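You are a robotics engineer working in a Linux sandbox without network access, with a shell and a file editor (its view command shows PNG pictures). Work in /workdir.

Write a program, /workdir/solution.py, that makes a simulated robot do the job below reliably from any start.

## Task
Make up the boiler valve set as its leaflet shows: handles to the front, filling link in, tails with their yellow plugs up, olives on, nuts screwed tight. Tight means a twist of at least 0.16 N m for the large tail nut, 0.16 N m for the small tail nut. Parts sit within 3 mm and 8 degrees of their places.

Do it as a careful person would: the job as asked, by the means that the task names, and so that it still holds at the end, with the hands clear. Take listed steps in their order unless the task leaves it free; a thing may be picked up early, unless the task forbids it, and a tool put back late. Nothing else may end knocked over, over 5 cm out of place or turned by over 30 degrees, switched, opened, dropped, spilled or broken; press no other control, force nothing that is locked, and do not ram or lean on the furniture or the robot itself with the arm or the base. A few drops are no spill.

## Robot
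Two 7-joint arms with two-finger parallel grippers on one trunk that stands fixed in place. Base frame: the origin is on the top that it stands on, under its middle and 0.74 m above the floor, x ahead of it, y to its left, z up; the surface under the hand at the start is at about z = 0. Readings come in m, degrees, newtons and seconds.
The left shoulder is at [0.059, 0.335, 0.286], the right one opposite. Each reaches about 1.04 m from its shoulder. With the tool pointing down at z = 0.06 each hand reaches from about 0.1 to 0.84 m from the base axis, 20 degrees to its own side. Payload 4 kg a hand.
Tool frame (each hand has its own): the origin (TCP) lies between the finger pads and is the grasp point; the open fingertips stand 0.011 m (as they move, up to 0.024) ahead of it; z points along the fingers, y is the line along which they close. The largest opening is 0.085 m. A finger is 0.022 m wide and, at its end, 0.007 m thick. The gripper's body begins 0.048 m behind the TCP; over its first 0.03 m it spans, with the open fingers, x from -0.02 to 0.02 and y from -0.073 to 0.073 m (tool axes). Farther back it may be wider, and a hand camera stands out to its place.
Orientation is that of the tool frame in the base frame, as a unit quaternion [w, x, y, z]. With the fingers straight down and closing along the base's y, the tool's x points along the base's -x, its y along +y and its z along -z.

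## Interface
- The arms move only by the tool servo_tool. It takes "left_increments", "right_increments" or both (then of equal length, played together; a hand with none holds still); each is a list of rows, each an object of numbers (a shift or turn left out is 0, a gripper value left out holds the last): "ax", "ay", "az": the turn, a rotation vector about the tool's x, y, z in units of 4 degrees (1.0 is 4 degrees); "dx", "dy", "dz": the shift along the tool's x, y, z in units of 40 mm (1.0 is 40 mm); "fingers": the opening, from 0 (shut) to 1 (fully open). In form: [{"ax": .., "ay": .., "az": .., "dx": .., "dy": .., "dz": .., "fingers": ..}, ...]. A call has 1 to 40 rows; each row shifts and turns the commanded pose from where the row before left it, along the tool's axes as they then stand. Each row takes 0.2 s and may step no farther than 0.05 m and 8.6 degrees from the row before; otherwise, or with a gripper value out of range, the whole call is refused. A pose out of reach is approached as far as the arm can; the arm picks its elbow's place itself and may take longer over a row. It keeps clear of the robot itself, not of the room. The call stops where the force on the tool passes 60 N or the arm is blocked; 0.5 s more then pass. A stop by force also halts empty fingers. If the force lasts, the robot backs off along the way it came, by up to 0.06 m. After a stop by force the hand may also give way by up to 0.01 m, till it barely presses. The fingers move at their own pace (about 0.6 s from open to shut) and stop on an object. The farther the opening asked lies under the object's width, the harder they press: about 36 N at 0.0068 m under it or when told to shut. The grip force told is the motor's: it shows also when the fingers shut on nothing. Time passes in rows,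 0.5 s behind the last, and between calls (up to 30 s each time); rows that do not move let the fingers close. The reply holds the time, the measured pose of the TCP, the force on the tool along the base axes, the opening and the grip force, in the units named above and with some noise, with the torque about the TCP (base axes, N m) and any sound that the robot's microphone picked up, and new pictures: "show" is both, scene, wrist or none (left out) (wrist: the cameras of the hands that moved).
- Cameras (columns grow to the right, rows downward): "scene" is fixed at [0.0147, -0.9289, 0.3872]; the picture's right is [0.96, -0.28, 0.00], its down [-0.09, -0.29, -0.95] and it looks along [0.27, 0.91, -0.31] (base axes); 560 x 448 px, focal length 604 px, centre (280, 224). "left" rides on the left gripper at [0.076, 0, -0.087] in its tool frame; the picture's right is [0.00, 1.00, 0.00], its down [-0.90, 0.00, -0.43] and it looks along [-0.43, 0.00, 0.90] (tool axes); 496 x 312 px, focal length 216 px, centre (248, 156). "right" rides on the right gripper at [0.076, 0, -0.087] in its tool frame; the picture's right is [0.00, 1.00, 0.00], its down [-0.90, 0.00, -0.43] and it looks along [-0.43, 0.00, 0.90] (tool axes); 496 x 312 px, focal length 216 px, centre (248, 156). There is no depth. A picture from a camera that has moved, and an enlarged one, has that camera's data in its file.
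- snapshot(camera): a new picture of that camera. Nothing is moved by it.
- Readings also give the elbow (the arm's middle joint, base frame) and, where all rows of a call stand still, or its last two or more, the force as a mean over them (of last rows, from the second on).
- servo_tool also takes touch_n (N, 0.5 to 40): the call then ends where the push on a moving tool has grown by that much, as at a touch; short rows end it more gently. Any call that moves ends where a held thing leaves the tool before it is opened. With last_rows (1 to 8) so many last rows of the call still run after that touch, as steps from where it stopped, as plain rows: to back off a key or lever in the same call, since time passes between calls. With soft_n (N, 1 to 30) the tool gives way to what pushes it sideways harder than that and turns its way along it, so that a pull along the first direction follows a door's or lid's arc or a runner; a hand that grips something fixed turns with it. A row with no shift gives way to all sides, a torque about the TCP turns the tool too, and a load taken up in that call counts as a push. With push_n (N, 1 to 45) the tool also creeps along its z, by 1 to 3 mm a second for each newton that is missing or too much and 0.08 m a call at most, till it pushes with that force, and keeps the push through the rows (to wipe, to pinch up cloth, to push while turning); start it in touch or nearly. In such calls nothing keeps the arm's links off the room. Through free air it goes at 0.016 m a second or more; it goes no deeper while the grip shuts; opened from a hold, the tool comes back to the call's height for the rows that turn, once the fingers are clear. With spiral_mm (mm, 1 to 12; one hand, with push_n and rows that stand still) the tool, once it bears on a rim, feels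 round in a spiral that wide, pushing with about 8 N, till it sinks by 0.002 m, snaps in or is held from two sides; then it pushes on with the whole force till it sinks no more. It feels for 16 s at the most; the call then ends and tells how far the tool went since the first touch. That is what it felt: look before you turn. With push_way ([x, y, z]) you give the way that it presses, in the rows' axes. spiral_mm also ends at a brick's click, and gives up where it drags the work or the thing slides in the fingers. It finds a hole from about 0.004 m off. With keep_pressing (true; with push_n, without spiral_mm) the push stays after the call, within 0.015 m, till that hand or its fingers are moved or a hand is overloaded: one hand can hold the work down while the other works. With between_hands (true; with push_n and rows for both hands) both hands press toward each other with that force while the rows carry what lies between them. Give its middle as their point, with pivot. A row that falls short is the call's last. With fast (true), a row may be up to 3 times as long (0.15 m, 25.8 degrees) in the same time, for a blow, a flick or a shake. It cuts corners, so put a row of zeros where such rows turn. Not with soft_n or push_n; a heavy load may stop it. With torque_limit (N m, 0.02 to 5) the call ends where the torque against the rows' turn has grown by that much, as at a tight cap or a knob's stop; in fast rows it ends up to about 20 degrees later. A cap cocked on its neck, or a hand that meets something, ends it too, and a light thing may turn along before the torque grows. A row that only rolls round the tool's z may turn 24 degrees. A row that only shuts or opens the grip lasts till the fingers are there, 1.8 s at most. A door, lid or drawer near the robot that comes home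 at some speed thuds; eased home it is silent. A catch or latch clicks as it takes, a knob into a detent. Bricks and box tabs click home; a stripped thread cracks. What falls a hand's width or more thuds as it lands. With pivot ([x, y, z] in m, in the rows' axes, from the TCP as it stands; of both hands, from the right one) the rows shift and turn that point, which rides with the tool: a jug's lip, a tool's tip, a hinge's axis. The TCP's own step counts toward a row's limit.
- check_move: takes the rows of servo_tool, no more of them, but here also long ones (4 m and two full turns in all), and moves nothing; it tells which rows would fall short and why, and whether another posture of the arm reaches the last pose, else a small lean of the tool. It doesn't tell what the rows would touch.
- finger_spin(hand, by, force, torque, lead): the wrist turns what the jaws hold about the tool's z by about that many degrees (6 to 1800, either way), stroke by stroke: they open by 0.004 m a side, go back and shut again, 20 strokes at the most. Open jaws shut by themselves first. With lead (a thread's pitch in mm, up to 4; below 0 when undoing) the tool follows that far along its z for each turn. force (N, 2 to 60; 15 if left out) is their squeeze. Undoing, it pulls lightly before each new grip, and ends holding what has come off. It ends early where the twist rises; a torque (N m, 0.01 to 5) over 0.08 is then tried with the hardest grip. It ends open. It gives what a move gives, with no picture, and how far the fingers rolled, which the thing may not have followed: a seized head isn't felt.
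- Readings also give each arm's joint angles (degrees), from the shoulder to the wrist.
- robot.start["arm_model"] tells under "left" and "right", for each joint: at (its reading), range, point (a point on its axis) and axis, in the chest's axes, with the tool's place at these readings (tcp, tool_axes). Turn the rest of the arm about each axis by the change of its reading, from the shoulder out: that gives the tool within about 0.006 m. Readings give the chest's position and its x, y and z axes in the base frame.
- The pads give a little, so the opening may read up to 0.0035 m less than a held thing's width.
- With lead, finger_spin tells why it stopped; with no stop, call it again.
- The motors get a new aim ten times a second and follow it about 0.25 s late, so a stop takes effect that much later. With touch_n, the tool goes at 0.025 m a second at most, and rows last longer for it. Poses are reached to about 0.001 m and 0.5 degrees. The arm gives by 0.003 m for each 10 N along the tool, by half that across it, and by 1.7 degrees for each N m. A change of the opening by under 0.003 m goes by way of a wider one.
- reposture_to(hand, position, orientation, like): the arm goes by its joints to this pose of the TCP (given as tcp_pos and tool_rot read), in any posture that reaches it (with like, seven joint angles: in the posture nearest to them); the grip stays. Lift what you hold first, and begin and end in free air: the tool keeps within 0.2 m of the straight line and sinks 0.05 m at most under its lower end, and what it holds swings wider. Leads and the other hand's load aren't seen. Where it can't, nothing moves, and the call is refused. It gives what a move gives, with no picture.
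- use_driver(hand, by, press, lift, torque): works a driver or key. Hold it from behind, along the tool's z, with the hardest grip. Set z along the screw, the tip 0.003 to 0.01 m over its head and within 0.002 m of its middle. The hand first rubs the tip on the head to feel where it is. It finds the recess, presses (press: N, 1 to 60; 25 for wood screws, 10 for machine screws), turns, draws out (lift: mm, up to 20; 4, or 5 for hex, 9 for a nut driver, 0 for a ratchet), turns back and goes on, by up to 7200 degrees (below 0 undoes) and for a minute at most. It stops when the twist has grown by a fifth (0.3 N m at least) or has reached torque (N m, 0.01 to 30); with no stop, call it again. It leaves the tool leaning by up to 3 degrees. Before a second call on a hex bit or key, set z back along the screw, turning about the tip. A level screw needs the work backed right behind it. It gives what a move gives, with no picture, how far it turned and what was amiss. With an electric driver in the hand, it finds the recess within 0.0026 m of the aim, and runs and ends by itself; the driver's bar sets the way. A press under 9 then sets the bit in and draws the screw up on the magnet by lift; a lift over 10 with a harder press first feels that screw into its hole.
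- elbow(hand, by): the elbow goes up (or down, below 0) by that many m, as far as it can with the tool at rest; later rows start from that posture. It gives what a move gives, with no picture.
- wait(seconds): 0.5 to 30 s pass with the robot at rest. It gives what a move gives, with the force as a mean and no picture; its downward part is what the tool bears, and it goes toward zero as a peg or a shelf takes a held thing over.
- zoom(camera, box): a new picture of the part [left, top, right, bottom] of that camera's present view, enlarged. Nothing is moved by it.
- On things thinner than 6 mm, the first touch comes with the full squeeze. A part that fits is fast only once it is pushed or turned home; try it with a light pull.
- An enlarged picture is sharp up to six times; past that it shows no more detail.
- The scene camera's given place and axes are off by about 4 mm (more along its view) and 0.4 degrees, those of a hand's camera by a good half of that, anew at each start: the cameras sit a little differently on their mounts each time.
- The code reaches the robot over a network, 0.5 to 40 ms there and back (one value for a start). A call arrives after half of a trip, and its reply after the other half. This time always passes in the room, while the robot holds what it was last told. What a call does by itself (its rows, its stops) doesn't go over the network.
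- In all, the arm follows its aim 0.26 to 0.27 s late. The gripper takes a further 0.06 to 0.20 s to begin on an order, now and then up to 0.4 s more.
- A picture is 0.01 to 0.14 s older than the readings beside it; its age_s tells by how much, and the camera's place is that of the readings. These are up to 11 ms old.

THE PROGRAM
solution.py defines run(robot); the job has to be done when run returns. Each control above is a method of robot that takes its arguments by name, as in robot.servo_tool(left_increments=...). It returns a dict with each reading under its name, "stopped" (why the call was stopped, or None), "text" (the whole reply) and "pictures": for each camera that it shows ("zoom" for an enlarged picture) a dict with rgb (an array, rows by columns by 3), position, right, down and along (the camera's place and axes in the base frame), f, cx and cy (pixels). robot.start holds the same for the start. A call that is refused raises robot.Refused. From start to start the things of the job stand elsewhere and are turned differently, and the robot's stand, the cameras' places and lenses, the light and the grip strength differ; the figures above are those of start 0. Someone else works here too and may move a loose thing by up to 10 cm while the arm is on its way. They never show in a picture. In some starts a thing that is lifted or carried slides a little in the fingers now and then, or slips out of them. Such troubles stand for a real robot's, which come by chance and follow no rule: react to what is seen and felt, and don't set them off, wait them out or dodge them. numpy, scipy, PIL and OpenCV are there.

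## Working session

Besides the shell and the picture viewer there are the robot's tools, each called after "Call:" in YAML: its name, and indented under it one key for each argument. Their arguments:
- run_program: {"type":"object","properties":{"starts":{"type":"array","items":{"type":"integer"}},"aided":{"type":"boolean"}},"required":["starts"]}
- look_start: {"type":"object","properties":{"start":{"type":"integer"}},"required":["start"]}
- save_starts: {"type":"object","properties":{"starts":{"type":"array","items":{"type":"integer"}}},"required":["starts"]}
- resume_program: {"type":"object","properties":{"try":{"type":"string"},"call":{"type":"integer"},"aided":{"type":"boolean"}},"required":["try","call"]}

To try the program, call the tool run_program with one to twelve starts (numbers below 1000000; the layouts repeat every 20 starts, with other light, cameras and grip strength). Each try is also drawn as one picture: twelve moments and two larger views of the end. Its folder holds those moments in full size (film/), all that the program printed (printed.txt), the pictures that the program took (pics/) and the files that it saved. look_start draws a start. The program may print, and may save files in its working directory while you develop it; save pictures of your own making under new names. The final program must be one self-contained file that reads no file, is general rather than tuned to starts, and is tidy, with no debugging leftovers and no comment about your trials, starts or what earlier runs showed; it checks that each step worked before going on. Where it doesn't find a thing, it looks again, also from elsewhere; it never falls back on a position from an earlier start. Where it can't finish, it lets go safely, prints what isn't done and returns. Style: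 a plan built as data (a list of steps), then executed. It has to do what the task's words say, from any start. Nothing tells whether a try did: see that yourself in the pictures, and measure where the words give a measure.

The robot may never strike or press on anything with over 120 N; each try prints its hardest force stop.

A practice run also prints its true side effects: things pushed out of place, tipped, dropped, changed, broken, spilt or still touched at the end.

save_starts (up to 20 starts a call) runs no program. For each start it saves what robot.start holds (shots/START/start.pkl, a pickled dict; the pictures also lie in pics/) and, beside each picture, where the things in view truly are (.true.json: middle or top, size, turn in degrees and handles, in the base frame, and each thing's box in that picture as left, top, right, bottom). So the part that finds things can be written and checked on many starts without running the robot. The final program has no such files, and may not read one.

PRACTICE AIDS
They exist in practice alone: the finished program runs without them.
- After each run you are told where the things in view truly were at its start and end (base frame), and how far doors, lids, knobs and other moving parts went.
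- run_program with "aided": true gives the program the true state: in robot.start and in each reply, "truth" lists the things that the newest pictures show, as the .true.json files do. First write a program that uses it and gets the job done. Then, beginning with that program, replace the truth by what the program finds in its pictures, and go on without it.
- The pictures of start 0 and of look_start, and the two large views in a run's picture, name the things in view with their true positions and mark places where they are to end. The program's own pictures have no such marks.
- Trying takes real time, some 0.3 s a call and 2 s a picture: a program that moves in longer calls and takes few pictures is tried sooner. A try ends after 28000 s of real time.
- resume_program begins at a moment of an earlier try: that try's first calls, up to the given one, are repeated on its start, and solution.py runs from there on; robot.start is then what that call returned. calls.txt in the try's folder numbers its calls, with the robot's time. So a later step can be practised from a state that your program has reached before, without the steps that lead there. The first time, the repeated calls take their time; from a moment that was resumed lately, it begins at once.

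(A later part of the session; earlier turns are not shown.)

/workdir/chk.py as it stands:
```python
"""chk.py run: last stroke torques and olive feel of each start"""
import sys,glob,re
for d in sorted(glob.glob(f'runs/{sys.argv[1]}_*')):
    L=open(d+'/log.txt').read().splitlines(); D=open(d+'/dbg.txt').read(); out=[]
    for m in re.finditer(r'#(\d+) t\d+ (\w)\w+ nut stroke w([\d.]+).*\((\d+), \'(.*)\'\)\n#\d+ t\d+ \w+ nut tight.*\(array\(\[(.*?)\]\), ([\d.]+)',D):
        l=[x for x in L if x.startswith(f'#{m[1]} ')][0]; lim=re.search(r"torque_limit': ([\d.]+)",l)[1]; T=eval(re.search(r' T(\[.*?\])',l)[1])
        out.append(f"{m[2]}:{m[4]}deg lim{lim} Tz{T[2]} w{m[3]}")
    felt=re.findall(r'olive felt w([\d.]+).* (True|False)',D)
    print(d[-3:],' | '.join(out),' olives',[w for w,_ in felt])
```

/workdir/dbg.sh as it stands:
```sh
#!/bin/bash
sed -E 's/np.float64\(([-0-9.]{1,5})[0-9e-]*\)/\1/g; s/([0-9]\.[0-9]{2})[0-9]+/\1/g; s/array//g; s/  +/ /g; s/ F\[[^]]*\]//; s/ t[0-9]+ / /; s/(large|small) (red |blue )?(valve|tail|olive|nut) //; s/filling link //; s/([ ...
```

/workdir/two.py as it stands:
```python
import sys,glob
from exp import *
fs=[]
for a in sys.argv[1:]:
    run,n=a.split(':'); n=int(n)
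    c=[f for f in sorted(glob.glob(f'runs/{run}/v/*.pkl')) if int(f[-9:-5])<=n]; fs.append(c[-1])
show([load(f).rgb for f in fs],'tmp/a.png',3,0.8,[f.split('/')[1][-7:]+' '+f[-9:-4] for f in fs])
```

Call:
run_program:
  starts: [112,113,114,115,116,117,118,119,120,121,122,123]

```text
start 112: the program ran to its end; ended at 1239 s after 921 calls; force stops 0; side effects: none; picture: runs/038_start112/film.png
truly, at the start (base frame, m): large red-handled valve middle [0.384, 0.347, 0.049], turned -89.0 degrees; large plugged copper tail middle [0.395, -0.489, 0.051], turned -88.0 degrees; large tail olive middle [0.24, -0.495, 0.028], turned -88.0 degrees; small red-handled valve middle [0.386, 0.232, 0.049], turned -89.0 degrees; small plugged copper tail middle [0.388, -0.303, 0.051], turned -88.0 degrees; small tail olive middle [0.233, -0.309, 0.029], turned -88.0 degrees; small blue-handled valve middle [0.489, 0.234, 0.049], turned -89.0 degrees; small plugged copper tail middle [0.39, -0.365, 0.051], turned -88.0 degrees; small tail olive middle [0.235, -0.371, 0.029], turned -88.0 degrees; large blue-handled valve middle [0.487, 0.349, 0.049], turned -89.0 degrees; large plugged copper tail middle [0.392, -0.427, 0.051], turned -88.0 degrees; large tail olive middle [0.237, -0.433, 0.028], turned -88.0 degrees; filling link middle [0.305, 0.286, 0.029], turned -89.0 degrees; large tail nut middle [0.3, -0.51, 0.026], turned -1.0 degrees; small tail nut middle [0.289, -0.315, 0.026], turned -143.0 degrees; small tail nut middle [0.31, -0.368, 0.026], turned -88.0 degrees
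truly, at the end (base frame, m): large red-handled valve middle [0.33, 0.029, 0.06], turned -92.0 degrees; large plugged copper tail middle [0.335, 0.029, 0.135], turned 137.0 degrees; small red-handled valve middle [0.33, -0.037, 0.06], turned -93.0 degrees; small plugged copper tail middle [0.335, -0.103, 0.135], turned -167.0 degrees; small blue-handled valve middle [0.343, -0.103, 0.06], turned -92.0 degrees; small plugged copper tail middle [0.335, -0.037, 0.135], turned 164.0 degrees; large blue-handled valve middle [0.342, -0.169, 0.06], turned -92.0 degrees; large plugged copper tail middle [0.335, -0.169, 0.135], turned 85.0 degrees; large tail olive middle [0.335, -0.169, 0.107], turned -92.0 degrees; filling link middle [0.368, -0.137, 0.092], turned -90.0 degrees; large tail nut middle [0.335, 0.029, 0.104], turned 154.0 degrees; small tail nut middle [0.335, -0.037, 0.104], turned -41.0 degrees; small tail nut middle [0.335, -0.103, 0.104], turned 18.0 degrees; large tail nut middle [0.335, -0.169, 0.104], turned 38.0 degrees; tail board middle [0.312, -0.399, 0.016], turned -88.0 degrees; blue t-shirt middle [0.52, -0.745, 0.03], its own corners (two of the hem, then the upper outer ends) [[0.605, -0.886, 0.006], [0.595, -0.72, 0.014], [0.553, -0.846, 0.061], [0.593, -0.828, 0.011]], the middle of its top edge [0.627, -0.587, 0.022], 18% lying open
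The valve set is made up.
calls 921 real 2227

start 113: the program ran to its end; ended at 1222 s after 896 calls; force stops 0; side effects: none; picture: runs/038_start113/film.png
truly, at the start (base frame, m): large red-handled valve middle [0.324, 0.381, 0.049], turned -80.0 degrees; large plugged copper tail middle [0.437, -0.423, 0.051], turned -95.0 degrees; large tail olive middle [0.282, -0.409, 0.028], turned -95.0 degrees; small red-handled valve middle [0.344, 0.267, 0.049], turned -80.0 degrees; small plugged copper tail middle [0.453, -0.237, 0.051], turned -95.0 degrees; small tail olive middle [0.299, -0.224, 0.029], turned -95.0 degrees; small blue-handled valve middle [0.445, 0.285, 0.049], turned -80.0 degrees; small plugged copper tail middle [0.448, -0.299, 0.051], turned -95.0 degrees; small tail olive middle [0.293, -0.285, 0.029], turned -95.0 degrees; large blue-handled valve middle [0.425, 0.398, 0.049], turned -80.0 degrees; large plugged copper tail middle [0.442, -0.361, 0.051], turned -95.0 degrees; large tail olive middle [0.288, -0.347, 0.028], turned -95.0 degrees; filling link middle [0.255, 0.308, 0.029], turned -80.0 degrees; large tail nut middle [0.357, -0.416, 0.026], turned -95.0 degrees; small tail nut middle [0.374, -0.23, 0.026], turned -95.0 degrees; small tail nut middle [0.368, -0.292, 0.026], turned -95.0 degrees
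truly, at the end (base frame, m): large red-handled valve middle [0.33, 0.079, 0.06], turned -92.0 degrees; large tail olive middle [0.335, -0.119, 0.107], turned -94.0 degrees; small red-handled valve middle [0.33, 0.013, 0.06], turned -93.0 degrees; small blue-handled valve middle [0.343, -0.053, 0.06], turned -93.0 degrees; large blue-handled valve middle [0.342, -0.12, 0.06], turned -92.0 degrees; large plugged copper tail middle [0.335, -0.119, 0.135], turned 73.0 degrees; filling link middle [0.368, -0.087, 0.092], turned -90.0 degrees; large tail nut middle [0.335, -0.119, 0.104], turned 33.0 degrees; blue t-shirt middle [0.52, -0.695, 0.03], its own corners (two of the hem, then the upper outer ends) [[0.605, -0.836, 0.006], [0.595, -0.67, 0.014], [0.553, -0.796, 0.061], [0.593, -0.778, 0.011]], the middle of its top edge [0.627, -0.537, 0.022], 18% lying open; tail board middle [0.365, -0.324, 0.016], turned -95.0 degrees; valve board middle [0.349, 0.324, 0.009], turned -80.0 degrees; black van tray middle [0.265, 0.805, 0.015], turned -90.0 degrees; wash crate middle [0.505, -0.83, 0.025], turned -90.0 degrees; yellow sock tray middle [0.525, 0.845, 0.015], turned -90.0 degrees
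The valve set is made up.
calls 896 real 2203

start 114: the program ran to its end; ended at 1171 s after 845 calls; force stops 0; side effects: none; picture: runs/038_start114/film.png
truly, at the start (base frame, m): large red-handled valve middle [0.333, 0.252, 0.049], turned -88.0 degrees; large plugged copper tail middle [0.387, -0.544, 0.051], turned -89.0 degrees; small red-handled valve middle [0.337, 0.137, 0.049], turned -88.0 degrees; small plugged copper tail middle [0.382, -0.358, 0.051], turned -89.0 degrees; small blue-handled valve middle [0.44, 0.14, 0.049], turned -88.0 degrees; small plugged copper tail middle [0.384, -0.42, 0.051], turned -89.0 degrees; large blue-handled valve middle [0.435, 0.255, 0.049], turned -88.0 degrees; large plugged copper tail middle [0.385, -0.482, 0.051], turned -89.0 degrees; large tail olive middle [0.23, -0.486, 0.028], turned -89.0 degrees; filling link middle [0.255, 0.189, 0.029], turned -88.0 degrees; large tail nut middle [0.307, -0.546, 0.026], turned -89.0 degrees; small tail nut middle [0.302, -0.36, 0.026], turned -89.0 degrees; small tail nut middle [0.304, -0.422, 0.026], turned -89.0 degrees; large tail nut middle [0.289, -0.479, 0.026], turned 2.0 degrees; valve set leaflet middle [0.613, -0.146, 0.133], turned -91.0 degrees; valve board middle [0.35, 0.192, 0.009], turned -88.0 degrees
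truly, at the end (base frame, m): large red-handled valve middle [0.33, -0.021, 0.06], turned -92.0 degrees; large plugged copper tail middle [0.335, -0.022, 0.135], turned 24.0 degrees; small red-handled valve middle [0.33, -0.086, 0.06], turned -92.0 degrees; small plugged copper tail middle [0.335, -0.153, 0.135], turned -82.0 degrees; small blue-handled valve middle [0.343, -0.153, 0.06], turned -92.0 degrees; small plugged copper tail middle [0.335, -0.087, 0.135], turned -112.0 degrees; large blue-handled valve middle [0.343, -0.219, 0.06], turned -92.0 degrees; large plugged copper tail middle [0.335, -0.218, 0.135], turned 11.0 degrees; large tail olive middle [0.335, -0.218, 0.107], turned -92.0 degrees; filling link middle [0.368, -0.186, 0.092], turned -90.0 degrees; large tail nut middle [0.335, -0.022, 0.104], turned 37.0 degrees; small tail nut middle [0.335, -0.153, 0.104], turned 18.0 degrees; small tail nut middle [0.335, -0.087, 0.104], turned 20.0 degrees; large tail nut middle [0.335, -0.218, 0.104], turned 157.0 degrees; tail board middle [0.306, -0.453, 0.016], turned -88.0 degrees; black van tray middle [0.265, 0.705, 0.015], turned -90.0 degrees
The valve set is made up.
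calls 845 real 2088

start 115: the program ran to its end; ended at 1389 s after 1015 calls; force stops 0; side effects: none; picture: runs/038_start115/film.png
truly, at the start (base frame, m): large red-handled valve middle [0.336, 0.315, 0.049], turned -87.0 degrees; large plugged copper tail middle [0.38, -0.482, 0.051], turned -99.0 degrees; large tail olive middle [0.227, -0.458, 0.028], turned -99.0 degrees; small red-handled valve middle [0.342, 0.2, 0.049], turned -87.0 degrees; small plugged copper tail middle [0.41, -0.299, 0.051], turned -99.0 degrees; small tail olive middle [0.257, -0.274, 0.029], turned -99.0 degrees; small blue-handled valve middle [0.446, 0.206, 0.049], turned -87.0 degrees; small plugged copper tail middle [0.4, -0.36, 0.051], turned -99.0 degrees; small tail olive middle [0.247, -0.335, 0.029], turned -99.0 degrees; large blue-handled valve middle [0.438, 0.321, 0.049], turned -87.0 degrees; large plugged copper tail middle [0.39, -0.421, 0.051], turned -99.0 degrees; large tail olive middle [0.237, -0.396, 0.028], turned -99.0 degrees; filling link middle [0.26, 0.251, 0.029], turned -87.0 degrees; large tail nut middle [0.301, -0.469, 0.026], turned -99.0 degrees; small tail nut middle [0.314, -0.297, 0.026], turned 149.0 degrees; small tail nut middle [0.321, -0.347, 0.026], turned -99.0 degrees
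truly, at the end (base frame, m): large red-handled valve middle [0.33, 0.029, 0.06], turned -92.0 degrees; large plugged copper tail middle [0.335, 0.029, 0.135], turned -162.0 degrees; small red-handled valve middle [0.33, -0.037, 0.06], turned -93.0 degrees; small plugged copper tail middle [0.335, -0.103, 0.135], turned 144.0 degrees; small blue-handled valve middle [0.343, -0.103, 0.06], turned -93.0 degrees; small plugged copper tail middle [0.335, -0.037, 0.135], turned 63.0 degrees; large blue-handled valve middle [0.342, -0.169, 0.06], turned -92.0 degrees; large plugged copper tail middle [0.335, -0.168, 0.135], turned -19.0 degrees; large tail olive middle [0.335, -0.169, 0.107], turned -103.0 degrees; filling link middle [0.367, -0.137, 0.092], turned -90.0 degrees; large tail nut middle [0.335, -0.169, 0.104], turned 38.0 degrees; small tail nut middle [0.335, -0.037, 0.104], turned -161.0 degrees; small tail nut middle [0.335, -0.103, 0.104], turned -41.0 degrees; large tail nut middle [0.335, 0.029, 0.104], turned 36.0 degrees; tail board middle [0.316, -0.377, 0.016], turned -99.0 degrees; blue t-shirt middle [0.52, -0.745, 0.03], its own corners (two of the hem, then the upper outer ends) [[0.605, -0.886, 0.006], [0.595, -0.72, 0.014], [0.553, -0.846, 0.061], [0.593, -0.828, 0.011]], the middle of its top edge [0.627, -0.587, 0.022], 18% lying open
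filling link at place 3: the filling link is not to be seen standing on its board
filling link at place 3: the place for the filling link is not to be seen
The valve set is made up.
calls 1015 real 2243

start 116: the program ran to its end; ended at 1188 s after 872 calls; force stops 0; side effects: none; picture: runs/038_start116/film.png
truly, at the start (base frame, m): large red-handled valve middle [0.349, 0.324, 0.049], turned -98.0 degrees; large plugged copper tail middle [0.359, -0.491, 0.051], turned -96.0 degrees; large tail olive middle [0.205, -0.474, 0.028], turned -96.0 degrees; small red-handled valve middle [0.333, 0.21, 0.049], turned -98.0 degrees; small plugged copper tail middle [0.38, -0.306, 0.051], turned -96.0 degrees; small tail olive middle [0.226, -0.289, 0.029], turned -96.0 degrees; small blue-handled valve middle [0.435, 0.196, 0.049], turned -98.0 degrees; small plugged copper tail middle [0.373, -0.368, 0.051], turned -96.0 degrees; small tail olive middle [0.219, -0.351, 0.029], turned -96.0 degrees; large blue-handled valve middle [0.45, 0.31, 0.049], turned -98.0 degrees; large plugged copper tail middle [0.366, -0.429, 0.051], turned -96.0 degrees; large tail olive middle [0.212, -0.412, 0.028], turned -96.0 degrees; filling link middle [0.261, 0.276, 0.029], turned -98.0 degrees; large tail nut middle [0.285, -0.5, 0.026], turned -43.0 degrees; small tail nut middle [0.3, -0.297, 0.026], turned -96.0 degrees; small tail nut middle [0.293, -0.359, 0.026], turned -96.0 degrees
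truly, at the end (base frame, m): large red-handled valve middle [0.33, 0.029, 0.06], turned -92.0 degrees; large plugged copper tail middle [0.335, 0.029, 0.135], turned 74.0 degrees; small red-handled valve middle [0.33, -0.037, 0.06], turned -92.0 degrees; small plugged copper tail middle [0.335, -0.037, 0.135], turned -133.0 degrees; small blue-handled valve middle [0.343, -0.104, 0.06], turned -93.0 degrees; small plugged copper tail middle [0.335, -0.103, 0.135], turned 65.0 degrees; large blue-handled valve middle [0.342, -0.17, 0.06], turned -92.0 degrees; large plugged copper tail middle [0.335, -0.169, 0.135], turned -31.0 degrees; large tail olive middle [0.335, -0.169, 0.107], turned -99.0 degrees; filling link middle [0.367, -0.138, 0.092], turned -90.0 degrees; large tail nut middle [0.335, 0.028, 0.104], turned 97.0 degrees; small tail nut middle [0.335, -0.037, 0.104], turned -41.0 degrees; small tail nut middle [0.335, -0.103, 0.104], turned -40.0 degrees; large tail nut middle [0.335, -0.169, 0.104], turned -23.0 degrees; blue t-shirt middle [0.52, -0.745, 0.03], its own corners (two of the hem, then the upper outer ends) [[0.605, -0.886, 0.006], [0.595, -0.72, 0.014], [0.553, -0.846, 0.061], [0.593, -0.828, 0.011]], the middle of its top edge [0.627, -0.587, 0.022], 18% lying open; tail board middle [0.29, -0.39, 0.016], turned -96.0 degrees
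The valve set is made up.
calls 872 real 1965

start 117: the program ran to its end; ended at 1209 s after 880 calls; force stops 0; side effects: none; picture: runs/038_start117/film.png
truly, at the start (base frame, m): large red-handled valve middle [0.285, 0.379, 0.049], turned -83.0 degrees; large plugged copper tail middle [0.332, -0.438, 0.051], turned -98.0 degrees; large tail olive middle [0.179, -0.416, 0.028], turned -98.0 degrees; small red-handled valve middle [0.299, 0.265, 0.049], turned -83.0 degrees; small plugged copper tail middle [0.358, -0.253, 0.051], turned -98.0 degrees; small blue-handled valve middle [0.402, 0.278, 0.049], turned -83.0 degrees; small plugged copper tail middle [0.349, -0.315, 0.051], turned -98.0 degrees; large blue-handled valve middle [0.387, 0.392, 0.049], turned -83.0 degrees; large plugged copper tail middle [0.341, -0.376, 0.051], turned -98.0 degrees; filling link middle [0.213, 0.309, 0.029], turned -83.0 degrees; large tail nut middle [0.253, -0.426, 0.026], turned -98.0 degrees; small tail nut middle [0.279, -0.242, 0.026], turned -98.0 degrees; small tail nut middle [0.27, -0.304, 0.026], turned -98.0 degrees; large tail nut middle [0.261, -0.365, 0.026], turned -98.0 degrees; valve set leaflet middle [0.574, -0.029, 0.133], turned -89.0 degrees; valve jig middle [0.285, -0.02, 0.028], turned -90.0 degrees
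truly, at the end (base frame, m): large red-handled valve middle [0.28, 0.079, 0.06], turned -92.0 degrees; large plugged copper tail middle [0.285, 0.079, 0.135], turned 155.0 degrees; large tail olive middle [0.285, -0.12, 0.107], turned -100.0 degrees; small red-handled valve middle [0.28, 0.014, 0.06], turned -93.0 degrees; small plugged copper tail middle [0.285, 0.013, 0.135], turned 148.0 degrees; small blue-handled valve middle [0.293, -0.054, 0.06], turned -92.0 degrees; small plugged copper tail middle [0.285, -0.053, 0.135], turned -76.0 degrees; large blue-handled valve middle [0.292, -0.12, 0.06], turned -92.0 degrees; large plugged copper tail middle [0.285, -0.119, 0.135], turned 26.0 degrees; filling link middle [0.318, -0.088, 0.092], turned -89.0 degrees; large tail nut middle [0.285, -0.119, 0.104], turned 36.0 degrees; small tail nut middle [0.285, 0.013, 0.104], turned -39.0 degrees; small tail nut middle [0.285, -0.053, 0.104], turned -40.0 degrees; large tail nut middle [0.285, 0.079, 0.104], turned 37.0 degrees; blue t-shirt middle [0.47, -0.695, 0.03], its own corners (two of the hem, then the upper outer ends) [[0.555, -0.836, 0.006], [0.545, -0.67, 0.014], [0.503, -0.796, 0.061], [0.543, -0.778, 0.011]], the middle of its top edge [0.577, -0.537, 0.022], 18% lying open; valve board middle [0.308, 0.321, 0.009], turned -83.0 degrees
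small nut at place 2: the fingers did not close on the small nut
The valve set is made up.
calls 880 real 2040

start 118: the program ran to its end; ended at 1177 s after 831 calls; force stops 0; side effects: none; picture: runs/038_start118/film.png
truly, at the start (base frame, m): large red-handled valve middle [0.345, 0.429, 0.049], turned -87.0 degrees; large plugged copper tail middle [0.425, -0.339, 0.051], turned -83.0 degrees; large tail olive middle [0.271, -0.358, 0.028], turned -83.0 degrees; small red-handled valve middle [0.352, 0.314, 0.049], turned -87.0 degrees; small plugged copper tail middle [0.403, -0.155, 0.051], turned -83.0 degrees; small tail olive middle [0.249, -0.173, 0.029], turned -83.0 degrees; small blue-handled valve middle [0.455, 0.32, 0.049], turned -87.0 degrees; small plugged copper tail middle [0.41, -0.216, 0.051], turned -83.0 degrees; small tail olive middle [0.257, -0.235, 0.029], turned -83.0 degrees; large blue-handled valve middle [0.448, 0.435, 0.049], turned -87.0 degrees; large plugged copper tail middle [0.418, -0.278, 0.051], turned -83.0 degrees; large tail olive middle [0.264, -0.296, 0.028], turned -83.0 degrees; filling link middle [0.269, 0.364, 0.029], turned -87.0 degrees; large tail nut middle [0.346, -0.349, 0.026], turned -83.0 degrees; small tail nut middle [0.324, -0.164, 0.026], turned -83.0 degrees; small tail nut middle [0.331, -0.226, 0.026], turned -83.0 degrees
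truly, at the end (base frame, m): large red-handled valve middle [0.33, 0.179, 0.06], turned -92.0 degrees; large plugged copper tail middle [0.335, 0.179, 0.135], turned 141.0 degrees; small red-handled valve middle [0.33, 0.113, 0.06], turned -93.0 degrees; small plugged copper tail middle [0.335, 0.112, 0.135], turned 42.0 degrees; small blue-handled valve middle [0.343, 0.047, 0.06], turned -92.0 degrees; small plugged copper tail middle [0.335, 0.047, 0.135], turned 175.0 degrees; large blue-handled valve middle [0.342, -0.02, 0.06], turned -92.0 degrees; large plugged copper tail middle [0.335, -0.019, 0.135], turned -58.0 degrees; large tail olive middle [0.335, -0.02, 0.107], turned -91.0 degrees; filling link middle [0.368, 0.013, 0.092], turned -90.0 degrees; large tail nut middle [0.335, -0.02, 0.104], turned -24.0 degrees; small tail nut middle [0.335, 0.113, 0.104], turned -41.0 degrees; small tail nut middle [0.335, 0.047, 0.104], turned -41.0 degrees; large tail nut middle [0.335, 0.179, 0.104], turned -23.0 degrees; blue t-shirt middle [0.52, -0.595, 0.03], its own corners (two of the hem, then the upper outer ends) [[0.605, -0.736, 0.006], [0.595, -0.57, 0.014], [0.553, -0.696, 0.061], [0.593, -0.678, 0.011]], the middle of its top edge [0.627, -0.437, 0.022], 18% lying open; valve board middle [0.364, 0.37, 0.009], turned -87.0 degrees
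large nut at place 4: the fingers did not close on the large nut
The valve set is made up.
calls 831 real 2120

start 119: the program ran to its end; ended at 1178 s after 865 calls; force stops 0; side effects: none; picture: runs/038_start119/film.png
truly, at the start (base frame, m): large red-handled valve middle [0.298, 0.355, 0.049], turned -96.0 degrees; large plugged copper tail middle [0.337, -0.439, 0.051], turned -93.0 degrees; small red-handled valve middle [0.286, 0.24, 0.049], turned -96.0 degrees; small plugged copper tail middle [0.346, -0.253, 0.051], turned -93.0 degrees; small blue-handled valve middle [0.389, 0.23, 0.049], turned -96.0 degrees; small plugged copper tail middle [0.343, -0.315, 0.051], turned -93.0 degrees; large blue-handled valve middle [0.4, 0.344, 0.049], turned -96.0 degrees; large plugged copper tail middle [0.34, -0.377, 0.051], turned -93.0 degrees; filling link middle [0.212, 0.303, 0.029], turned -96.0 degrees; small tail nut middle [0.266, -0.249, 0.026], turned -93.0 degrees; small tail nut middle [0.263, -0.311, 0.026], turned -93.0 degrees; large tail nut middle [0.26, -0.373, 0.026], turned -93.0 degrees; valve set leaflet middle [0.533, -0.089, 0.133], turned -85.0 degrees; valve board middle [0.307, 0.294, 0.009], turned -96.0 degrees; valve jig middle [0.285, -0.02, 0.028], turned -90.0 degrees
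truly, at the end (base frame, m): large red-handled valve middle [0.28, 0.079, 0.06], turned -92.0 degrees; large plugged copper tail middle [0.285, 0.079, 0.135], turned -108.0 degrees; large tail olive middle [0.285, -0.119, 0.107], turned -92.0 degrees; small red-handled valve middle [0.28, 0.014, 0.06], turned -92.0 degrees; small plugged copper tail middle [0.285, 0.014, 0.135], turned -81.0 degrees; small blue-handled valve middle [0.293, -0.054, 0.06], turned -92.0 degrees; small plugged copper tail middle [0.285, -0.053, 0.135], turned -47.0 degrees; large blue-handled valve middle [0.292, -0.119, 0.06], turned -92.0 degrees; large plugged copper tail middle [0.285, -0.119, 0.135], turned 33.0 degrees; filling link middle [0.318, -0.087, 0.092], turned -90.0 degrees; large tail nut middle [0.285, -0.119, 0.104], turned 38.0 degrees; blue t-shirt middle [0.47, -0.695, 0.03], its own corners (two of the hem, then the upper outer ends) [[0.555, -0.836, 0.006], [0.545, -0.67, 0.014], [0.503, -0.796, 0.061], [0.543, -0.778, 0.011]], the middle of its top edge [0.577, -0.537, 0.022], 18% lying open; tail board middle [0.262, -0.342, 0.016], turned -92.0 degrees; valve board middle [0.307, 0.294, 0.009], turned -96.0 degrees; wash crate middle [0.455, -0.83, 0.025], turned -90.0 degrees; yellow sock tray middle [0.475, 0.845, 0.015], turned -90.0 degrees
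The valve set is made up.
calls 865 real 2089

start 120: the program ran to its end; ended at 1208 s after 907 calls; force stops 0; side effects: none; picture: runs/038_start120/film.png
truly, at the start (base frame, m): large red-handled valve middle [0.294, 0.331, 0.049], turned -92.0 degrees; large plugged copper tail middle [0.378, -0.426, 0.051], turned -86.0 degrees; large tail olive middle [0.224, -0.438, 0.028], turned -86.0 degrees; small red-handled valve middle [0.29, 0.216, 0.049], turned -92.0 degrees; small plugged copper tail middle [0.364, -0.24, 0.051], turned -86.0 degrees; small blue-handled valve middle [0.394, 0.212, 0.049], turned -92.0 degrees; small plugged copper tail middle [0.369, -0.302, 0.051], turned -86.0 degrees; large blue-handled valve middle [0.397, 0.327, 0.049], turned -92.0 degrees; large plugged copper tail middle [0.373, -0.364, 0.051], turned -86.0 degrees; large tail olive middle [0.219, -0.376, 0.028], turned -86.0 degrees; filling link middle [0.212, 0.273, 0.029], turned -92.0 degrees; large tail nut middle [0.298, -0.432, 0.026], turned -86.0 degrees; small tail nut middle [0.284, -0.246, 0.026], turned -86.0 degrees; small tail nut middle [0.298, -0.298, 0.026], turned 77.0 degrees; large tail nut middle [0.294, -0.37, 0.026], turned -86.0 degrees; valve set leaflet middle [0.575, -0.061, 0.133], turned -90.0 degrees
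truly, at the end (base frame, m): large red-handled valve middle [0.28, 0.079, 0.06], turned -92.0 degrees; large plugged copper tail middle [0.285, 0.079, 0.135], turned 60.0 degrees; small red-handled valve middle [0.28, 0.013, 0.06], turned -92.0 degrees; small plugged copper tail middle [0.285, 0.013, 0.135], turned -80.0 degrees; small blue-handled valve middle [0.293, -0.054, 0.06], turned -92.0 degrees; small plugged copper tail middle [0.285, -0.053, 0.135], turned 155.0 degrees; large blue-handled valve middle [0.292, -0.12, 0.06], turned -92.0 degrees; large plugged copper tail middle [0.285, -0.119, 0.135], turned -169.0 degrees; large tail olive middle [0.285, -0.12, 0.107], turned -92.0 degrees; filling link middle [0.318, -0.088, 0.092], turned -90.0 degrees; large tail nut middle [0.285, -0.12, 0.104], turned 37.0 degrees; small tail nut middle [0.285, -0.053, 0.104], turned -40.0 degrees; small tail nut middle [0.285, 0.013, 0.104], turned 140.0 degrees; large tail nut middle [0.285, 0.079, 0.104], turned 35.0 degrees; blue t-shirt middle [0.47, -0.695, 0.03], its own corners (two of the hem, then the upper outer ends) [[0.555, -0.836, 0.006], [0.545, -0.67, 0.014], [0.503, -0.796, 0.061], [0.543, -0.778, 0.011]], the middle of its top edge [0.577, -0.537, 0.022], 18% lying open; tail board middle [0.292, -0.34, 0.016], turned -86.0 degrees
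The valve set is made up.
calls 907 real 2221

start 121: the program ran to its end; ended at 1530 s after 1145 calls; force stops 0; side effects: none; picture: runs/038_start121/film.png
truly, at the start (base frame, m): large red-handled valve middle [0.334, 0.289, 0.049], turned -86.0 degrees; large plugged copper tail middle [0.362, -0.466, 0.051], turned -93.0 degrees; large tail olive middle [0.207, -0.457, 0.028], turned -93.0 degrees; small red-handled valve middle [0.343, 0.175, 0.049], turned -86.0 degrees; small plugged copper tail middle [0.372, -0.28, 0.051], turned -93.0 degrees; small tail olive middle [0.218, -0.271, 0.029], turned -93.0 degrees; small blue-handled valve middle [0.446, 0.182, 0.049], turned -86.0 degrees; small plugged copper tail middle [0.369, -0.342, 0.051], turned -93.0 degrees; small tail olive middle [0.214, -0.333, 0.029], turned -93.0 degrees; large blue-handled valve middle [0.436, 0.297, 0.049], turned -86.0 degrees; large plugged copper tail middle [0.366, -0.404, 0.051], turned -93.0 degrees; large tail olive middle [0.211, -0.395, 0.028], turned -93.0 degrees; filling link middle [0.259, 0.224, 0.029], turned -86.0 degrees; large tail nut middle [0.273, -0.475, 0.026], turned -35.0 degrees; small tail nut middle [0.277, -0.267, 0.026], turned -17.0 degrees; small tail nut middle [0.289, -0.337, 0.026], turned -93.0 degrees
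truly, at the end (base frame, m): large red-handled valve middle [0.33, 0.03, 0.06], turned -92.0 degrees; large plugged copper tail middle [0.335, 0.03, 0.135], turned 45.0 degrees; small red-handled valve middle [0.33, -0.037, 0.06], turned -93.0 degrees; small plugged copper tail middle [0.335, -0.037, 0.135], turned -100.0 degrees; small blue-handled valve middle [0.343, -0.103, 0.06], turned -92.0 degrees; small plugged copper tail middle [0.335, -0.103, 0.135], turned 171.0 degrees; large blue-handled valve middle [0.342, -0.17, 0.06], turned -92.0 degrees; large plugged copper tail middle [0.335, -0.169, 0.135], turned -76.0 degrees; large tail olive middle [0.335, -0.169, 0.107], turned -95.0 degrees; filling link middle [0.368, -0.137, 0.092], turned -90.0 degrees; large tail nut middle [0.335, -0.169, 0.104], turned 97.0 degrees; small tail nut middle [0.335, -0.103, 0.104], turned 140.0 degrees; small tail nut middle [0.335, -0.037, 0.104], turned -40.0 degrees; large tail nut middle [0.335, 0.029, 0.104], turned 35.0 degrees; blue t-shirt middle [0.52, -0.745, 0.03], its own corners (two of the hem, then the upper outer ends) [[0.605, -0.886, 0.006], [0.595, -0.72, 0.014], [0.553, -0.846, 0.061], [0.593, -0.828, 0.011]], the middle of its top edge [0.627, -0.587, 0.022], 18% lying open; tail board middle [0.287, -0.369, 0.016], turned -93.0 degrees
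large blue valve at place 4: the left arm did not get through: stopped in row 17 (left hand): the held thing left the tool; the commanded pose is now the measured one
large olive at place 1: the large olive does not go home
while letting go: the right arm did not get through: stopped in row 2 (right hand): the held thing left the tool; the commanded pose is now the measured one
large olive at place 4: the fingers did not close on the large olive
small nut at place 3: the right arm did not get through: stopped in row 21 (right hand): the held thing left the tool; the commanded pose is now the measured one
large nut at place 4: the right arm did not get through: stopped in row 8 (right hand): the held thing left the tool; the commanded pose is now the measured one
The valve set is made up.
calls 1145 real 2528

start 122: the program ran to its end; ended at 1136 s after 826 calls; force stops 0; side effects: none; picture: runs/038_start122/film.png
truly, at the start (base frame, m): large red-handled valve middle [0.3, 0.368, 0.049], turned -91.0 degrees; large plugged copper tail middle [0.395, -0.373, 0.051], turned -86.0 degrees; large tail olive middle [0.241, -0.384, 0.028], turned -86.0 degrees; small red-handled valve middle [0.298, 0.253, 0.049], turned -91.0 degrees; small plugged copper tail middle [0.382, -0.187, 0.051], turned -86.0 degrees; small tail olive middle [0.227, -0.199, 0.029], turned -86.0 degrees; small blue-handled valve middle [0.401, 0.252, 0.049], turned -91.0 degrees; small plugged copper tail middle [0.386, -0.249, 0.051], turned -86.0 degrees; small tail olive middle [0.232, -0.26, 0.029], turned -86.0 degrees; large blue-handled valve middle [0.402, 0.367, 0.049], turned -91.0 degrees; large plugged copper tail middle [0.391, -0.311, 0.051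], turned -86.0 degrees; large tail olive middle [0.236, -0.322, 0.028], turned -86.0 degrees; filling link middle [0.219, 0.31, 0.029], turned -91.0 degrees; large tail nut middle [0.328, -0.371, 0.026], turned -59.0 degrees; small tail nut middle [0.302, -0.193, 0.026], turned -86.0 degrees; small tail nut middle [0.302, -0.245, 0.026], turned -96.0 degrees
truly, at the end (base frame, m): large red-handled valve middle [0.28, 0.129, 0.06], turned -92.0 degrees; large plugged copper tail middle [0.285, 0.129, 0.135], turned 88.0 degrees; small red-handled valve middle [0.28, 0.063, 0.06], turned -93.0 degrees; small plugged copper tail middle [0.285, 0.063, 0.135], turned -39.0 degrees; small blue-handled valve middle [0.293, -0.004, 0.06], turned -92.0 degrees; small plugged copper tail middle [0.285, -0.003, 0.135], turned 61.0 degrees; large blue-handled valve middle [0.292, -0.07, 0.06], turned -91.0 degrees; large plugged copper tail middle [0.285, -0.07, 0.135], turned -62.0 degrees; large tail olive middle [0.285, -0.07, 0.107], turned -92.0 degrees; filling link middle [0.318, -0.038, 0.092], turned -89.0 degrees; large tail nut middle [0.285, 0.129, 0.104], turned 36.0 degrees; small tail nut middle [0.285, 0.063, 0.104], turned -41.0 degrees; small tail nut middle [0.285, -0.004, 0.104], turned -42.0 degrees; large tail nut middle [0.285, -0.07, 0.104], turned -21.0 degrees; blue t-shirt middle [0.47, -0.645, 0.03], its own corners (two of the hem, then the upper outer ends) [[0.555, -0.786, 0.006], [0.545, -0.62, 0.014], [0.503, -0.746, 0.061], [0.543, -0.728, 0.011]], the middle of its top edge [0.577, -0.487, 0.022], 18% lying open; wash crate middle [0.455, -0.78, 0.025], turned -90.0 degrees
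The valve set is made up.
calls 826 real 2057

start 123: the program ran to its end; ended at 1184 s after 849 calls; force stops 0; side effects: none; picture: runs/038_start123/film.png
truly, at the start (base frame, m): large red-handled valve middle [0.334, 0.336, 0.049], turned -89.0 degrees; large plugged copper tail middle [0.454, -0.475, 0.051], turned -91.0 degrees; large tail olive middle [0.299, -0.473, 0.028], turned -91.0 degrees; small red-handled valve middle [0.336, 0.221, 0.049], turned -89.0 degrees; small plugged copper tail middle [0.457, -0.289, 0.051], turned -91.0 degrees; small tail olive middle [0.302, -0.287, 0.029], turned -91.0 degrees; small blue-handled valve middle [0.439, 0.223, 0.049], turned -89.0 degrees; small plugged copper tail middle [0.456, -0.351, 0.051], turned -91.0 degrees; small tail olive middle [0.301, -0.349, 0.029], turned -91.0 degrees; large blue-handled valve middle [0.436, 0.338, 0.049], turned -89.0 degrees; large plugged copper tail middle [0.455, -0.413, 0.051], turned -91.0 degrees; large tail olive middle [0.3, -0.411, 0.028], turned -91.0 degrees; filling link middle [0.255, 0.275, 0.029], turned -89.0 degrees; large tail nut middle [0.383, -0.474, 0.026], turned -95.0 degrees; small tail nut middle [0.377, -0.288, 0.026], turned -91.0 degrees; small tail nut middle [0.376, -0.35, 0.026], turned -91.0 degrees
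truly, at the end (base frame, m): large red-handled valve middle [0.33, 0.029, 0.06], turned -92.0 degrees; large plugged copper tail middle [0.335, 0.029, 0.135], turned -8.0 degrees; small red-handled valve middle [0.33, -0.037, 0.06], turned -92.0 degrees; small plugged copper tail middle [0.335, -0.038, 0.135], turned 148.0 degrees; small blue-handled valve middle [0.343, -0.104, 0.06], turned -93.0 degrees; large blue-handled valve middle [0.342, -0.17, 0.06], turned -92.0 degrees; large plugged copper tail middle [0.335, -0.17, 0.135], turned -118.0 degrees; large tail olive middle [0.335, -0.17, 0.107], turned -92.0 degrees; filling link middle [0.367, -0.138, 0.092], turned -90.0 degrees; large tail nut middle [0.335, -0.17, 0.104], turned 38.0 degrees; large tail nut middle [0.335, 0.029, 0.104], turned 36.0 degrees; tail board middle [0.375, -0.382, 0.016], turned -91.0 degrees; blue t-shirt middle [0.52, -0.745, 0.03], its own corners (two of the hem, then the upper outer ends) [[0.605, -0.886, 0.006], [0.595, -0.72, 0.014], [0.553, -0.846, 0.061], [0.593, -0.828, 0.011]], the middle of its top edge [0.627, -0.587, 0.022], 18% lying open; black van tray middle [0.265, 0.755, 0.015], turned -90.0 degrees; yellow sock tray middle [0.525, 0.795, 0.015], turned -90.0 degrees; valve board middle [0.35, 0.277, 0.009], turned -89.0 degrees
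The valve set is made up.
calls 849 real 2093
```

```bash
cd /workdir; cp -r parts tmp/parts_038; python3 chk.py 038 | cut -c1-200; cat runs/038_start*/audit.txt | awk '{k=$2; if(!(k in m)||$3<m[k])m[k]=$3; c[k]++} END{for(k in m)print k,c[k],m[k]}' | sort
```

```text
112 l:1436deg lim0.25 Tz0.0 w31.2 | s:1451deg lim0.25 Tz0.0 w23.3 | s:1452deg lim0.25 Tz0.03 w21.9 | l:1432deg lim0.25 Tz0.02 w29.9  olives ['24.8', '18.0', '17.7', '24.6']
113 l:1434deg lim0.25 Tz-0.02 w31.4 | s:1451deg lim0.25 Tz0.0 w23.2 | s:1451deg lim0.25 Tz0.01 w23.0 | l:1437deg lim0.25 Tz-0.01 w29.8  olives ['24.5', '17.9', '17.5', '24.3']
114 l:1433deg lim0.25 Tz-0.02 w29.9 | s:1450deg lim0.25 Tz0.0 w22.0 | s:1454deg lim0.25 Tz0.01 w21.6 | l:1433deg lim0.25 Tz-0.01 w31.1  olives ['24.4', '17.8', '17.8', '24.4']
115 l:1434deg lim0.25 Tz-0.02 w29.8 | s:1454deg lim0.25 Tz-0.01 w22.3 | s:1479deg lim0.25 Tz0.0 w22.4 | l:1433deg lim0.25 Tz0.0 w30.1  olives ['25.3', '18.0', '18.0', '25.3']
116 l:1435deg lim0.25 Tz-0.02 w31.2 | s:1476deg lim0.25 Tz-0.03 w22.5 | s:1451deg lim0.25 Tz0.01 w23.0 | l:1433deg lim0.25 Tz-0.03 w31.3  olives ['24.9', '17.9', '18.0', '25.2']
117 l:1433deg lim0.25 Tz0.01 w30.0 | s:1451deg lim0.25 Tz0.03 w23.3 | s:1452deg lim0.25 Tz0.04 w23.0 | l:1434deg lim0.25 Tz-0.06 w30.0  olives ['25.0', '18.3', '18.0', '25.1']
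118 l:1432deg lim0.25 Tz-0.01 w31.1 | s:1451deg lim0.25 Tz0.0 w23.2 | s:1451deg lim0.25 Tz0.04 w23.0 | l:1434deg lim0.25 Tz-0.03 w31.0  olives ['24.7', '17.7', '17.7', '24.6']
119 l:1433deg lim0.25 Tz-0.02 w30.2 | s:1476deg lim0.25 Tz0.01 w22.8 | s:1452deg lim0.25 Tz-0.06 w23.1 | l:1432deg lim0.25 Tz-0.04 w29.8  olives ['24.2', '17.7', '17.7', '24.8']
120 l:1435deg lim0.25 Tz0.01 w30.1 | s:1451deg lim0.25 Tz0.01 w23.3 | s:1451deg lim0.25 Tz0.0 w23.3 | l:1433deg lim0.25 Tz-0.01 w30.3  olives ['24.9', '17.3', '17.6', '25.0']
121 l:1435deg lim0.25 Tz-0.03 w30.1 | s:1451deg lim0.25 Tz0.03 w23.4 | s:1450deg lim0.25 Tz0.04 w23.1 | l:1433deg lim0.25 Tz0.01 w31.2  olives ['21.5', '24.5', '18.0', '18.0', '25.0']
122 l:1434deg lim0.25 Tz0.01 w30.1 | s:1451deg lim0.25 Tz0.01 w23.2 | s:1452deg lim0.25 Tz-0.03 w23.2 | l:1431deg lim0.25 Tz-0.01 w31.3  olives ['24.8', '17.6', '17.7', '24.8']
123 l:1434deg lim0.25 Tz0.0 w30.4 | s:1451deg lim0.25 Tz0.03 w23.0 | s:1452deg lim0.25 Tz0.04 w22.2 | l:1432deg lim0.25 Tz-0.02 w30.1  olives ['24.6', '17.5', '17.5', '24.4']
move/sight_target/fit/attempt 73 3.3
travel/carry/sight_target/fit 13 5.2
travel/feels/attempt/carry_out 14 -8.3
```

```bash
cd /workdir; grep link runs/038_start115/dbg.txt | sed -E 's/ F\[[^]]*\]//; s/np.float64//g; s/array//g; s/([0-9]\.[0-9]{2})[0-9]+/\1/g' | cut -c1-170; echo; grep -B3 -A6 trouble runs/038_start117/dbg.txt runs/038_start118/dbg.txt -h | sed -E 's/ F\[[^]]*\]//; s/np.float64//g; s/array//g; s/([0-9]\.[0-9]{2})[0-9]+/\1/g' | cut -c1-190
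```

```text
#182 t259 filling link trouble w42.6 the filling link is not to be seen standing on its board
#212 t306 filling link strays w85.5 (([335.08, 229.99,  50.  ]), [(([260.31, 250.52,  43.75]), 4, 0.46)])
#227 t331 filling link examined w85.5 (([260.21, 250.19,  43.1 ]), 3, 0.57)
#230 t337 filling link confirm w39.6 (([260.21, 250.19,  44.  ]), (([0.26, 0.25, 0.04]), (3.20)))
#237 t344 filling link gripped w19.1 
#238 t345 filling link carry w19.1 0.0
#241 t350 filling link target w19.1 (([ 368.7 , -135.75,   80.  ]), (0.28), 0.38)
#243 t356 filling link carry w19.1 0.0
#246 t361 filling link target w19.1 (([ 368.38, -135.83,   80.  ]), (0.60), 0.39)
#246 t361 filling link trouble w19.1 the place for the filling link is not to be seen
#252 t376 filling link carry w19.1 0.0
#254 t381 filling link set down w19.1 (14, 0, ([-0.28, -1.3 ,  2.1 ]))
#265 t398 filling link seated w39.1 
#271 t411 filling link confirm w39.0 (([589.28, 275.59,  36.  ]), (([0.59, 0.27, 0.04]), (-90.76)))
#278 t419 filling link gripped w19.5 
#279 t420 filling link carry w19.5 0.0
#282 t425 filling link target w19.5 (([ 368.34, -136.17,   80.  ]), (0.02), 0.55)
#285 t427 filling link slide w19.5 ((-2.18), 0.35)
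#294 t435 filling link hover w19.5 
#295 t437 filling link down w19.5 2.08
#296 t438 filling link down w19.5 1.98
#301 t442 filling link seated w39.7 (([0.8 , 0.26, 0.  ]), (0.27))

#586 t776 large nut stroke w30.0 (1433, 'stopped in row 19 (right hand): the torque grew by the amount asked; t')
#590 t779 large nut tight w37.9 (([-0.28, -0.86,  0.  ]), 0.38)
#596 t787 small nut confirm w44.0 (([ 278.8, -242. ,   35.5]), (([ 0.28, -0.24,  0.04]), 21.5))
#601 t793 small nut trouble w0.0 the fingers did not close on the small nut
#616 t812 small nut confirm w43.8 (([ 326.8, -262.8,   35.5]), (([ 0.33, -0.26,  0.04]), 28.5))
#623 t820 small nut gripped w23.5 
#624 t821 small nut carry w23.5 0.0
#627 t826 small nut target w23.5 (([285.49,  13.52, 181.  ]), (0.13), 0.64)
#630 t828 small nut slide w23.5 ((-0.65), 0.73)
#633 t831 small nut hover w23.5 
--
#715 t1008 small nut stroke w23.0 (1451, 'stopped in row 25 (right hand): the torque grew by the amount asked; t')
#719 t1011 small nut tight w29.7 (([-0.21,  0.45,  0.  ]), 0.47)
#725 t1019 large nut confirm w52.1 (([ 345.2, -349.2,   35.5]), (([ 0.35, -0.35,  0.04]), 36.5))
#729 t1025 large nut trouble w0.1 the fingers did not close on the large nut
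#744 t1044 large nut confirm w52.2 (([ 342.8, -249.2,   35.5]), (([ 0.34, -0.25,  0.04]), 39.0))
#748 t1050 large nut gripped w31.8 
#749 t1051 large nut carry w31.8 0.0
#752 t1056 large nut target w31.8 (([335.1 , -20.04, 181.  ]), (-0.04), 0.65)
#755 t1057 large nut slide w31.8 ((-1.31), 0.74)
#764 t1064 large nut hover w31.8 
```

```bash
cd /workdir; grep -h feels runs/038_start*/audit.txt | head -14 | cut -c1-100; grep -E "olive" runs/038_start121/dbg.txt | head -50 | sed -E 's/ F\[[^]]*\]//; s/np.float64//g; s/array//g; s/([0-9]\.[0-9]{2})[0-9]+/\1/g' | cut -c1-150; grep -h "link target" runs/03[68]_start*/dbg.txt | sed -E 's/.*, ([0-9.]{4})[0-9]*\)$/\1/' | sort | tr '\n' ' '; echo; for f in valve tail olive nut; do echo $f; grep -h "$f target" runs/03[68]_start*/dbg.txt | sed -E 's/.*, ([0-9.]{4})[0-9]*\)$/\1/' | sort | head -8| tr '\n' ' '; done
```

```text
395 travel/feels/attempt/carry_out -5.5 [337.  29. 139.] []
527 travel/feels/attempt/carry_out -6.8 [ 338. -168.  139.] []
402 travel/feels/attempt/carry_out -5.9 [336.  12. 139.] []
439 travel/feels/attempt/carry_out -6.3 [338. -53. 139.] []
482 travel/feels/attempt/carry_out -6.3 [ 338. -118.  139.] []
360 travel/feels/attempt/carry_out -5.9 [335. -21. 139.] []
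476 travel/feels/attempt/carry_out -5.8 [ 338. -218.  139.] []
549 travel/feels/attempt/carry_out -8.3 [ 339. -104.  138.] []
369 travel/feels/attempt/carry_out -6.2 [337. 112. 139.] []
404 travel/feels/attempt/carry_out -6.6 [338.  46. 139.] []
372 travel/feels/attempt/carry_out -5.7 [334.  29. 139.] []
401 travel/feels/attempt/carry_out -5.9 [335. -37. 139.] []
438 travel/feels/attempt/carry_out -6.6 [ 336. -104.  139.] []
467 travel/feels/attempt/carry_out -4.8 [ 335. -170.  139.] []
#414 t528 large olive confirm w44.4 (([ 285.2, -400.4,   32. ]), None)
#417 t530 large olive confirm w44.4 (([ 270.8, -478. ,   32. ]), None)
#422 t538 large olive confirm w44.4 (([ 276.4, -266. ,   32. ]), (([ 0.28, -0.27,  0.03]), 0.0))
#428 t544 large olive gripped w26.3 
#430 t548 large olive carry w26.3 0.0
#433 t553 large olive target w26.3 (([334.27,  28.73, 181.  ]), (-0.26), 0.60)
#436 t555 large olive slide w26.3 ((-0.94), 0.41)
#442 t560 large olive hover w26.3 
#443 t561 large olive down w26.3 84.64
#446 t562 large olive slide w26.3 ((0.36), 0.41)
#449 t565 large olive hover w23.9 
#450 t566 large olive down w23.9 83.87
#453 t568 large olive slide w23.9 ((-1.84), 0.41)
#456 t571 large olive hover w23.7 
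#457 t572 large olive down w23.7 87.51
#460 t574 large olive slide w23.7 ((2.16), 0.40)
#465 t578 large olive hover w23.7 
#466 t580 large olive down w23.7 83.64
#469 t582 large olive slide w23.7 ((0.12), 0.40)
#478 t589 large olive hover w23.7 
#479 t590 large olive down w23.7 83.92
#482 t591 large olive slide w23.7 ((-0.47), 0.38)
#491 t599 large olive hover w23.7 
#492 t600 large olive down w23.7 82.29
#495 t602 large olive slide w23.7 ((-3.86), 0.34)
#503 t609 large olive hover w23.7 
#504 t610 large olive down w23.7 81.46
#505 t611 large olive trouble w23.7 the large olive does not go home
#520 t637 large olive felt w21.5 False
#533 t654 large olive confirm w44.7 (([ 285.2, -399.6,   32. ]), None)
#536 t656 large olive confirm w44.7 (([ 289.2, -338.8,   32. ]), None)
#539 t658 large olive confirm w44.7 (([ 271.6, -478. ,   32. ]), None)
#542 t660 large olive confirm w44.7 (([ 365.2, -402.8,   32. ]), None)
#545 t663 large olive confirm w44.7 (([ 207.6, -457.2,   32. ]), (([ 0.21, -0.46,  0.03]), 0.0))
#551 t669 large olive gripped w24.8 
#553 t673 large olive carry w24.8 0.0
#556 t678 large olive target w24.8 (([335.07,  29.29, 181.  ]), (-0.26), 0.55)
#559 t680 large olive slide w24.8 ((-0.25), 0.61)
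#562 t683 large olive hover w24.8 
#563 t690 large olive down w24.8 5.84
#567 t695 large olive felt w24.5 True
#574 t705 small olive confirm w37.5 (([ 289.2, -336.4,   32. ]), None)
#577 t708 small olive confirm w37.5 (([ 214.8, -334. ,   32. ]), (([ 0.21, -0.33,  0.03]), 0.0))
#582 t713 small olive gripped w18.2 
#584 t717 small olive carry w18.2 0.0
#587 t721 small olive target w18.2 (([334.82, -37.32, 181.  ]), (-0.26), 0.63)
#590 t723 small olive slide w18.2 ((-0.92), 0.54)
#593 t726 small olive hover w18.2 
#594 t734 small olive down w18.2 2.12
#598 t738 small olive felt w18.0 True
0.38 0.39 0.42 0.44 0.47 0.48 0.50 0.50 0.52 0.52 0.52 0.52 0.53 0.53 0.55 0.57 0.57 0.58 0.59 0.59 0.59 0.60 0.60 0.60 0.60 0.61 
valve
0.54 0.57 0.58 0.59 0.59 0.60 0.61 0.61 tail
0.56 0.57 0.58 0.58 0.59 0.59 0.60 0.60 olive
0.55 0.55 0.56 0.57 0.57 0.57 0.57 0.57 nut
0.56 0.57 0.57 0.57 0.58 0.58 0.58 0.58 
```

```bash
cd /workdir; ls runs/038_start115/v | head -60 | tr '\n' ' '; python3 two.py 038_start115:241 038_start115:282 038_start115:180
```

```text
0005r.pkl 0007r.pkl 0009r.pkl 0011r.pkl 0013r.pkl 0015r.pkl 0022l.pkl 0024l.pkl 0026l.pkl 0028l.pkl 0030l.pkl 0034l.pkl 0036l.pkl 0038l.pkl 0041l.pkl 0055l.pkl 0058l.pkl 0069l.pkl 0074l.pkl 0086l.pkl 0089l.pkl 0104l.pkl 0109l.pkl 0121l.pkl 0124l.pkl 0134l.pkl 0139l.pkl 0152l.pkl 0155l.pkl 0170l.pkl 0177l.pkl 0179l.pkl 0181l.pkl 0187l.pkl 0189l.pkl 0191l.pkl 0195l.pkl 0197l.pkl 0199l.pkl 0202l.pkl 0207l.pkl 0212l.pkl 0217l.pkl 0222l.pkl 0227l.pkl 0230l.pkl 0241l.pkl 0243l.pkl 0246l.pkl 0252l.pkl 0265l.pkl 0271l.pkl 0282l.pkl 0285l.pkl 0301l.pkl 0308r.pkl 0310r.pkl 0312r.pkl 0315r.pkl 0329r.pkl 
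```

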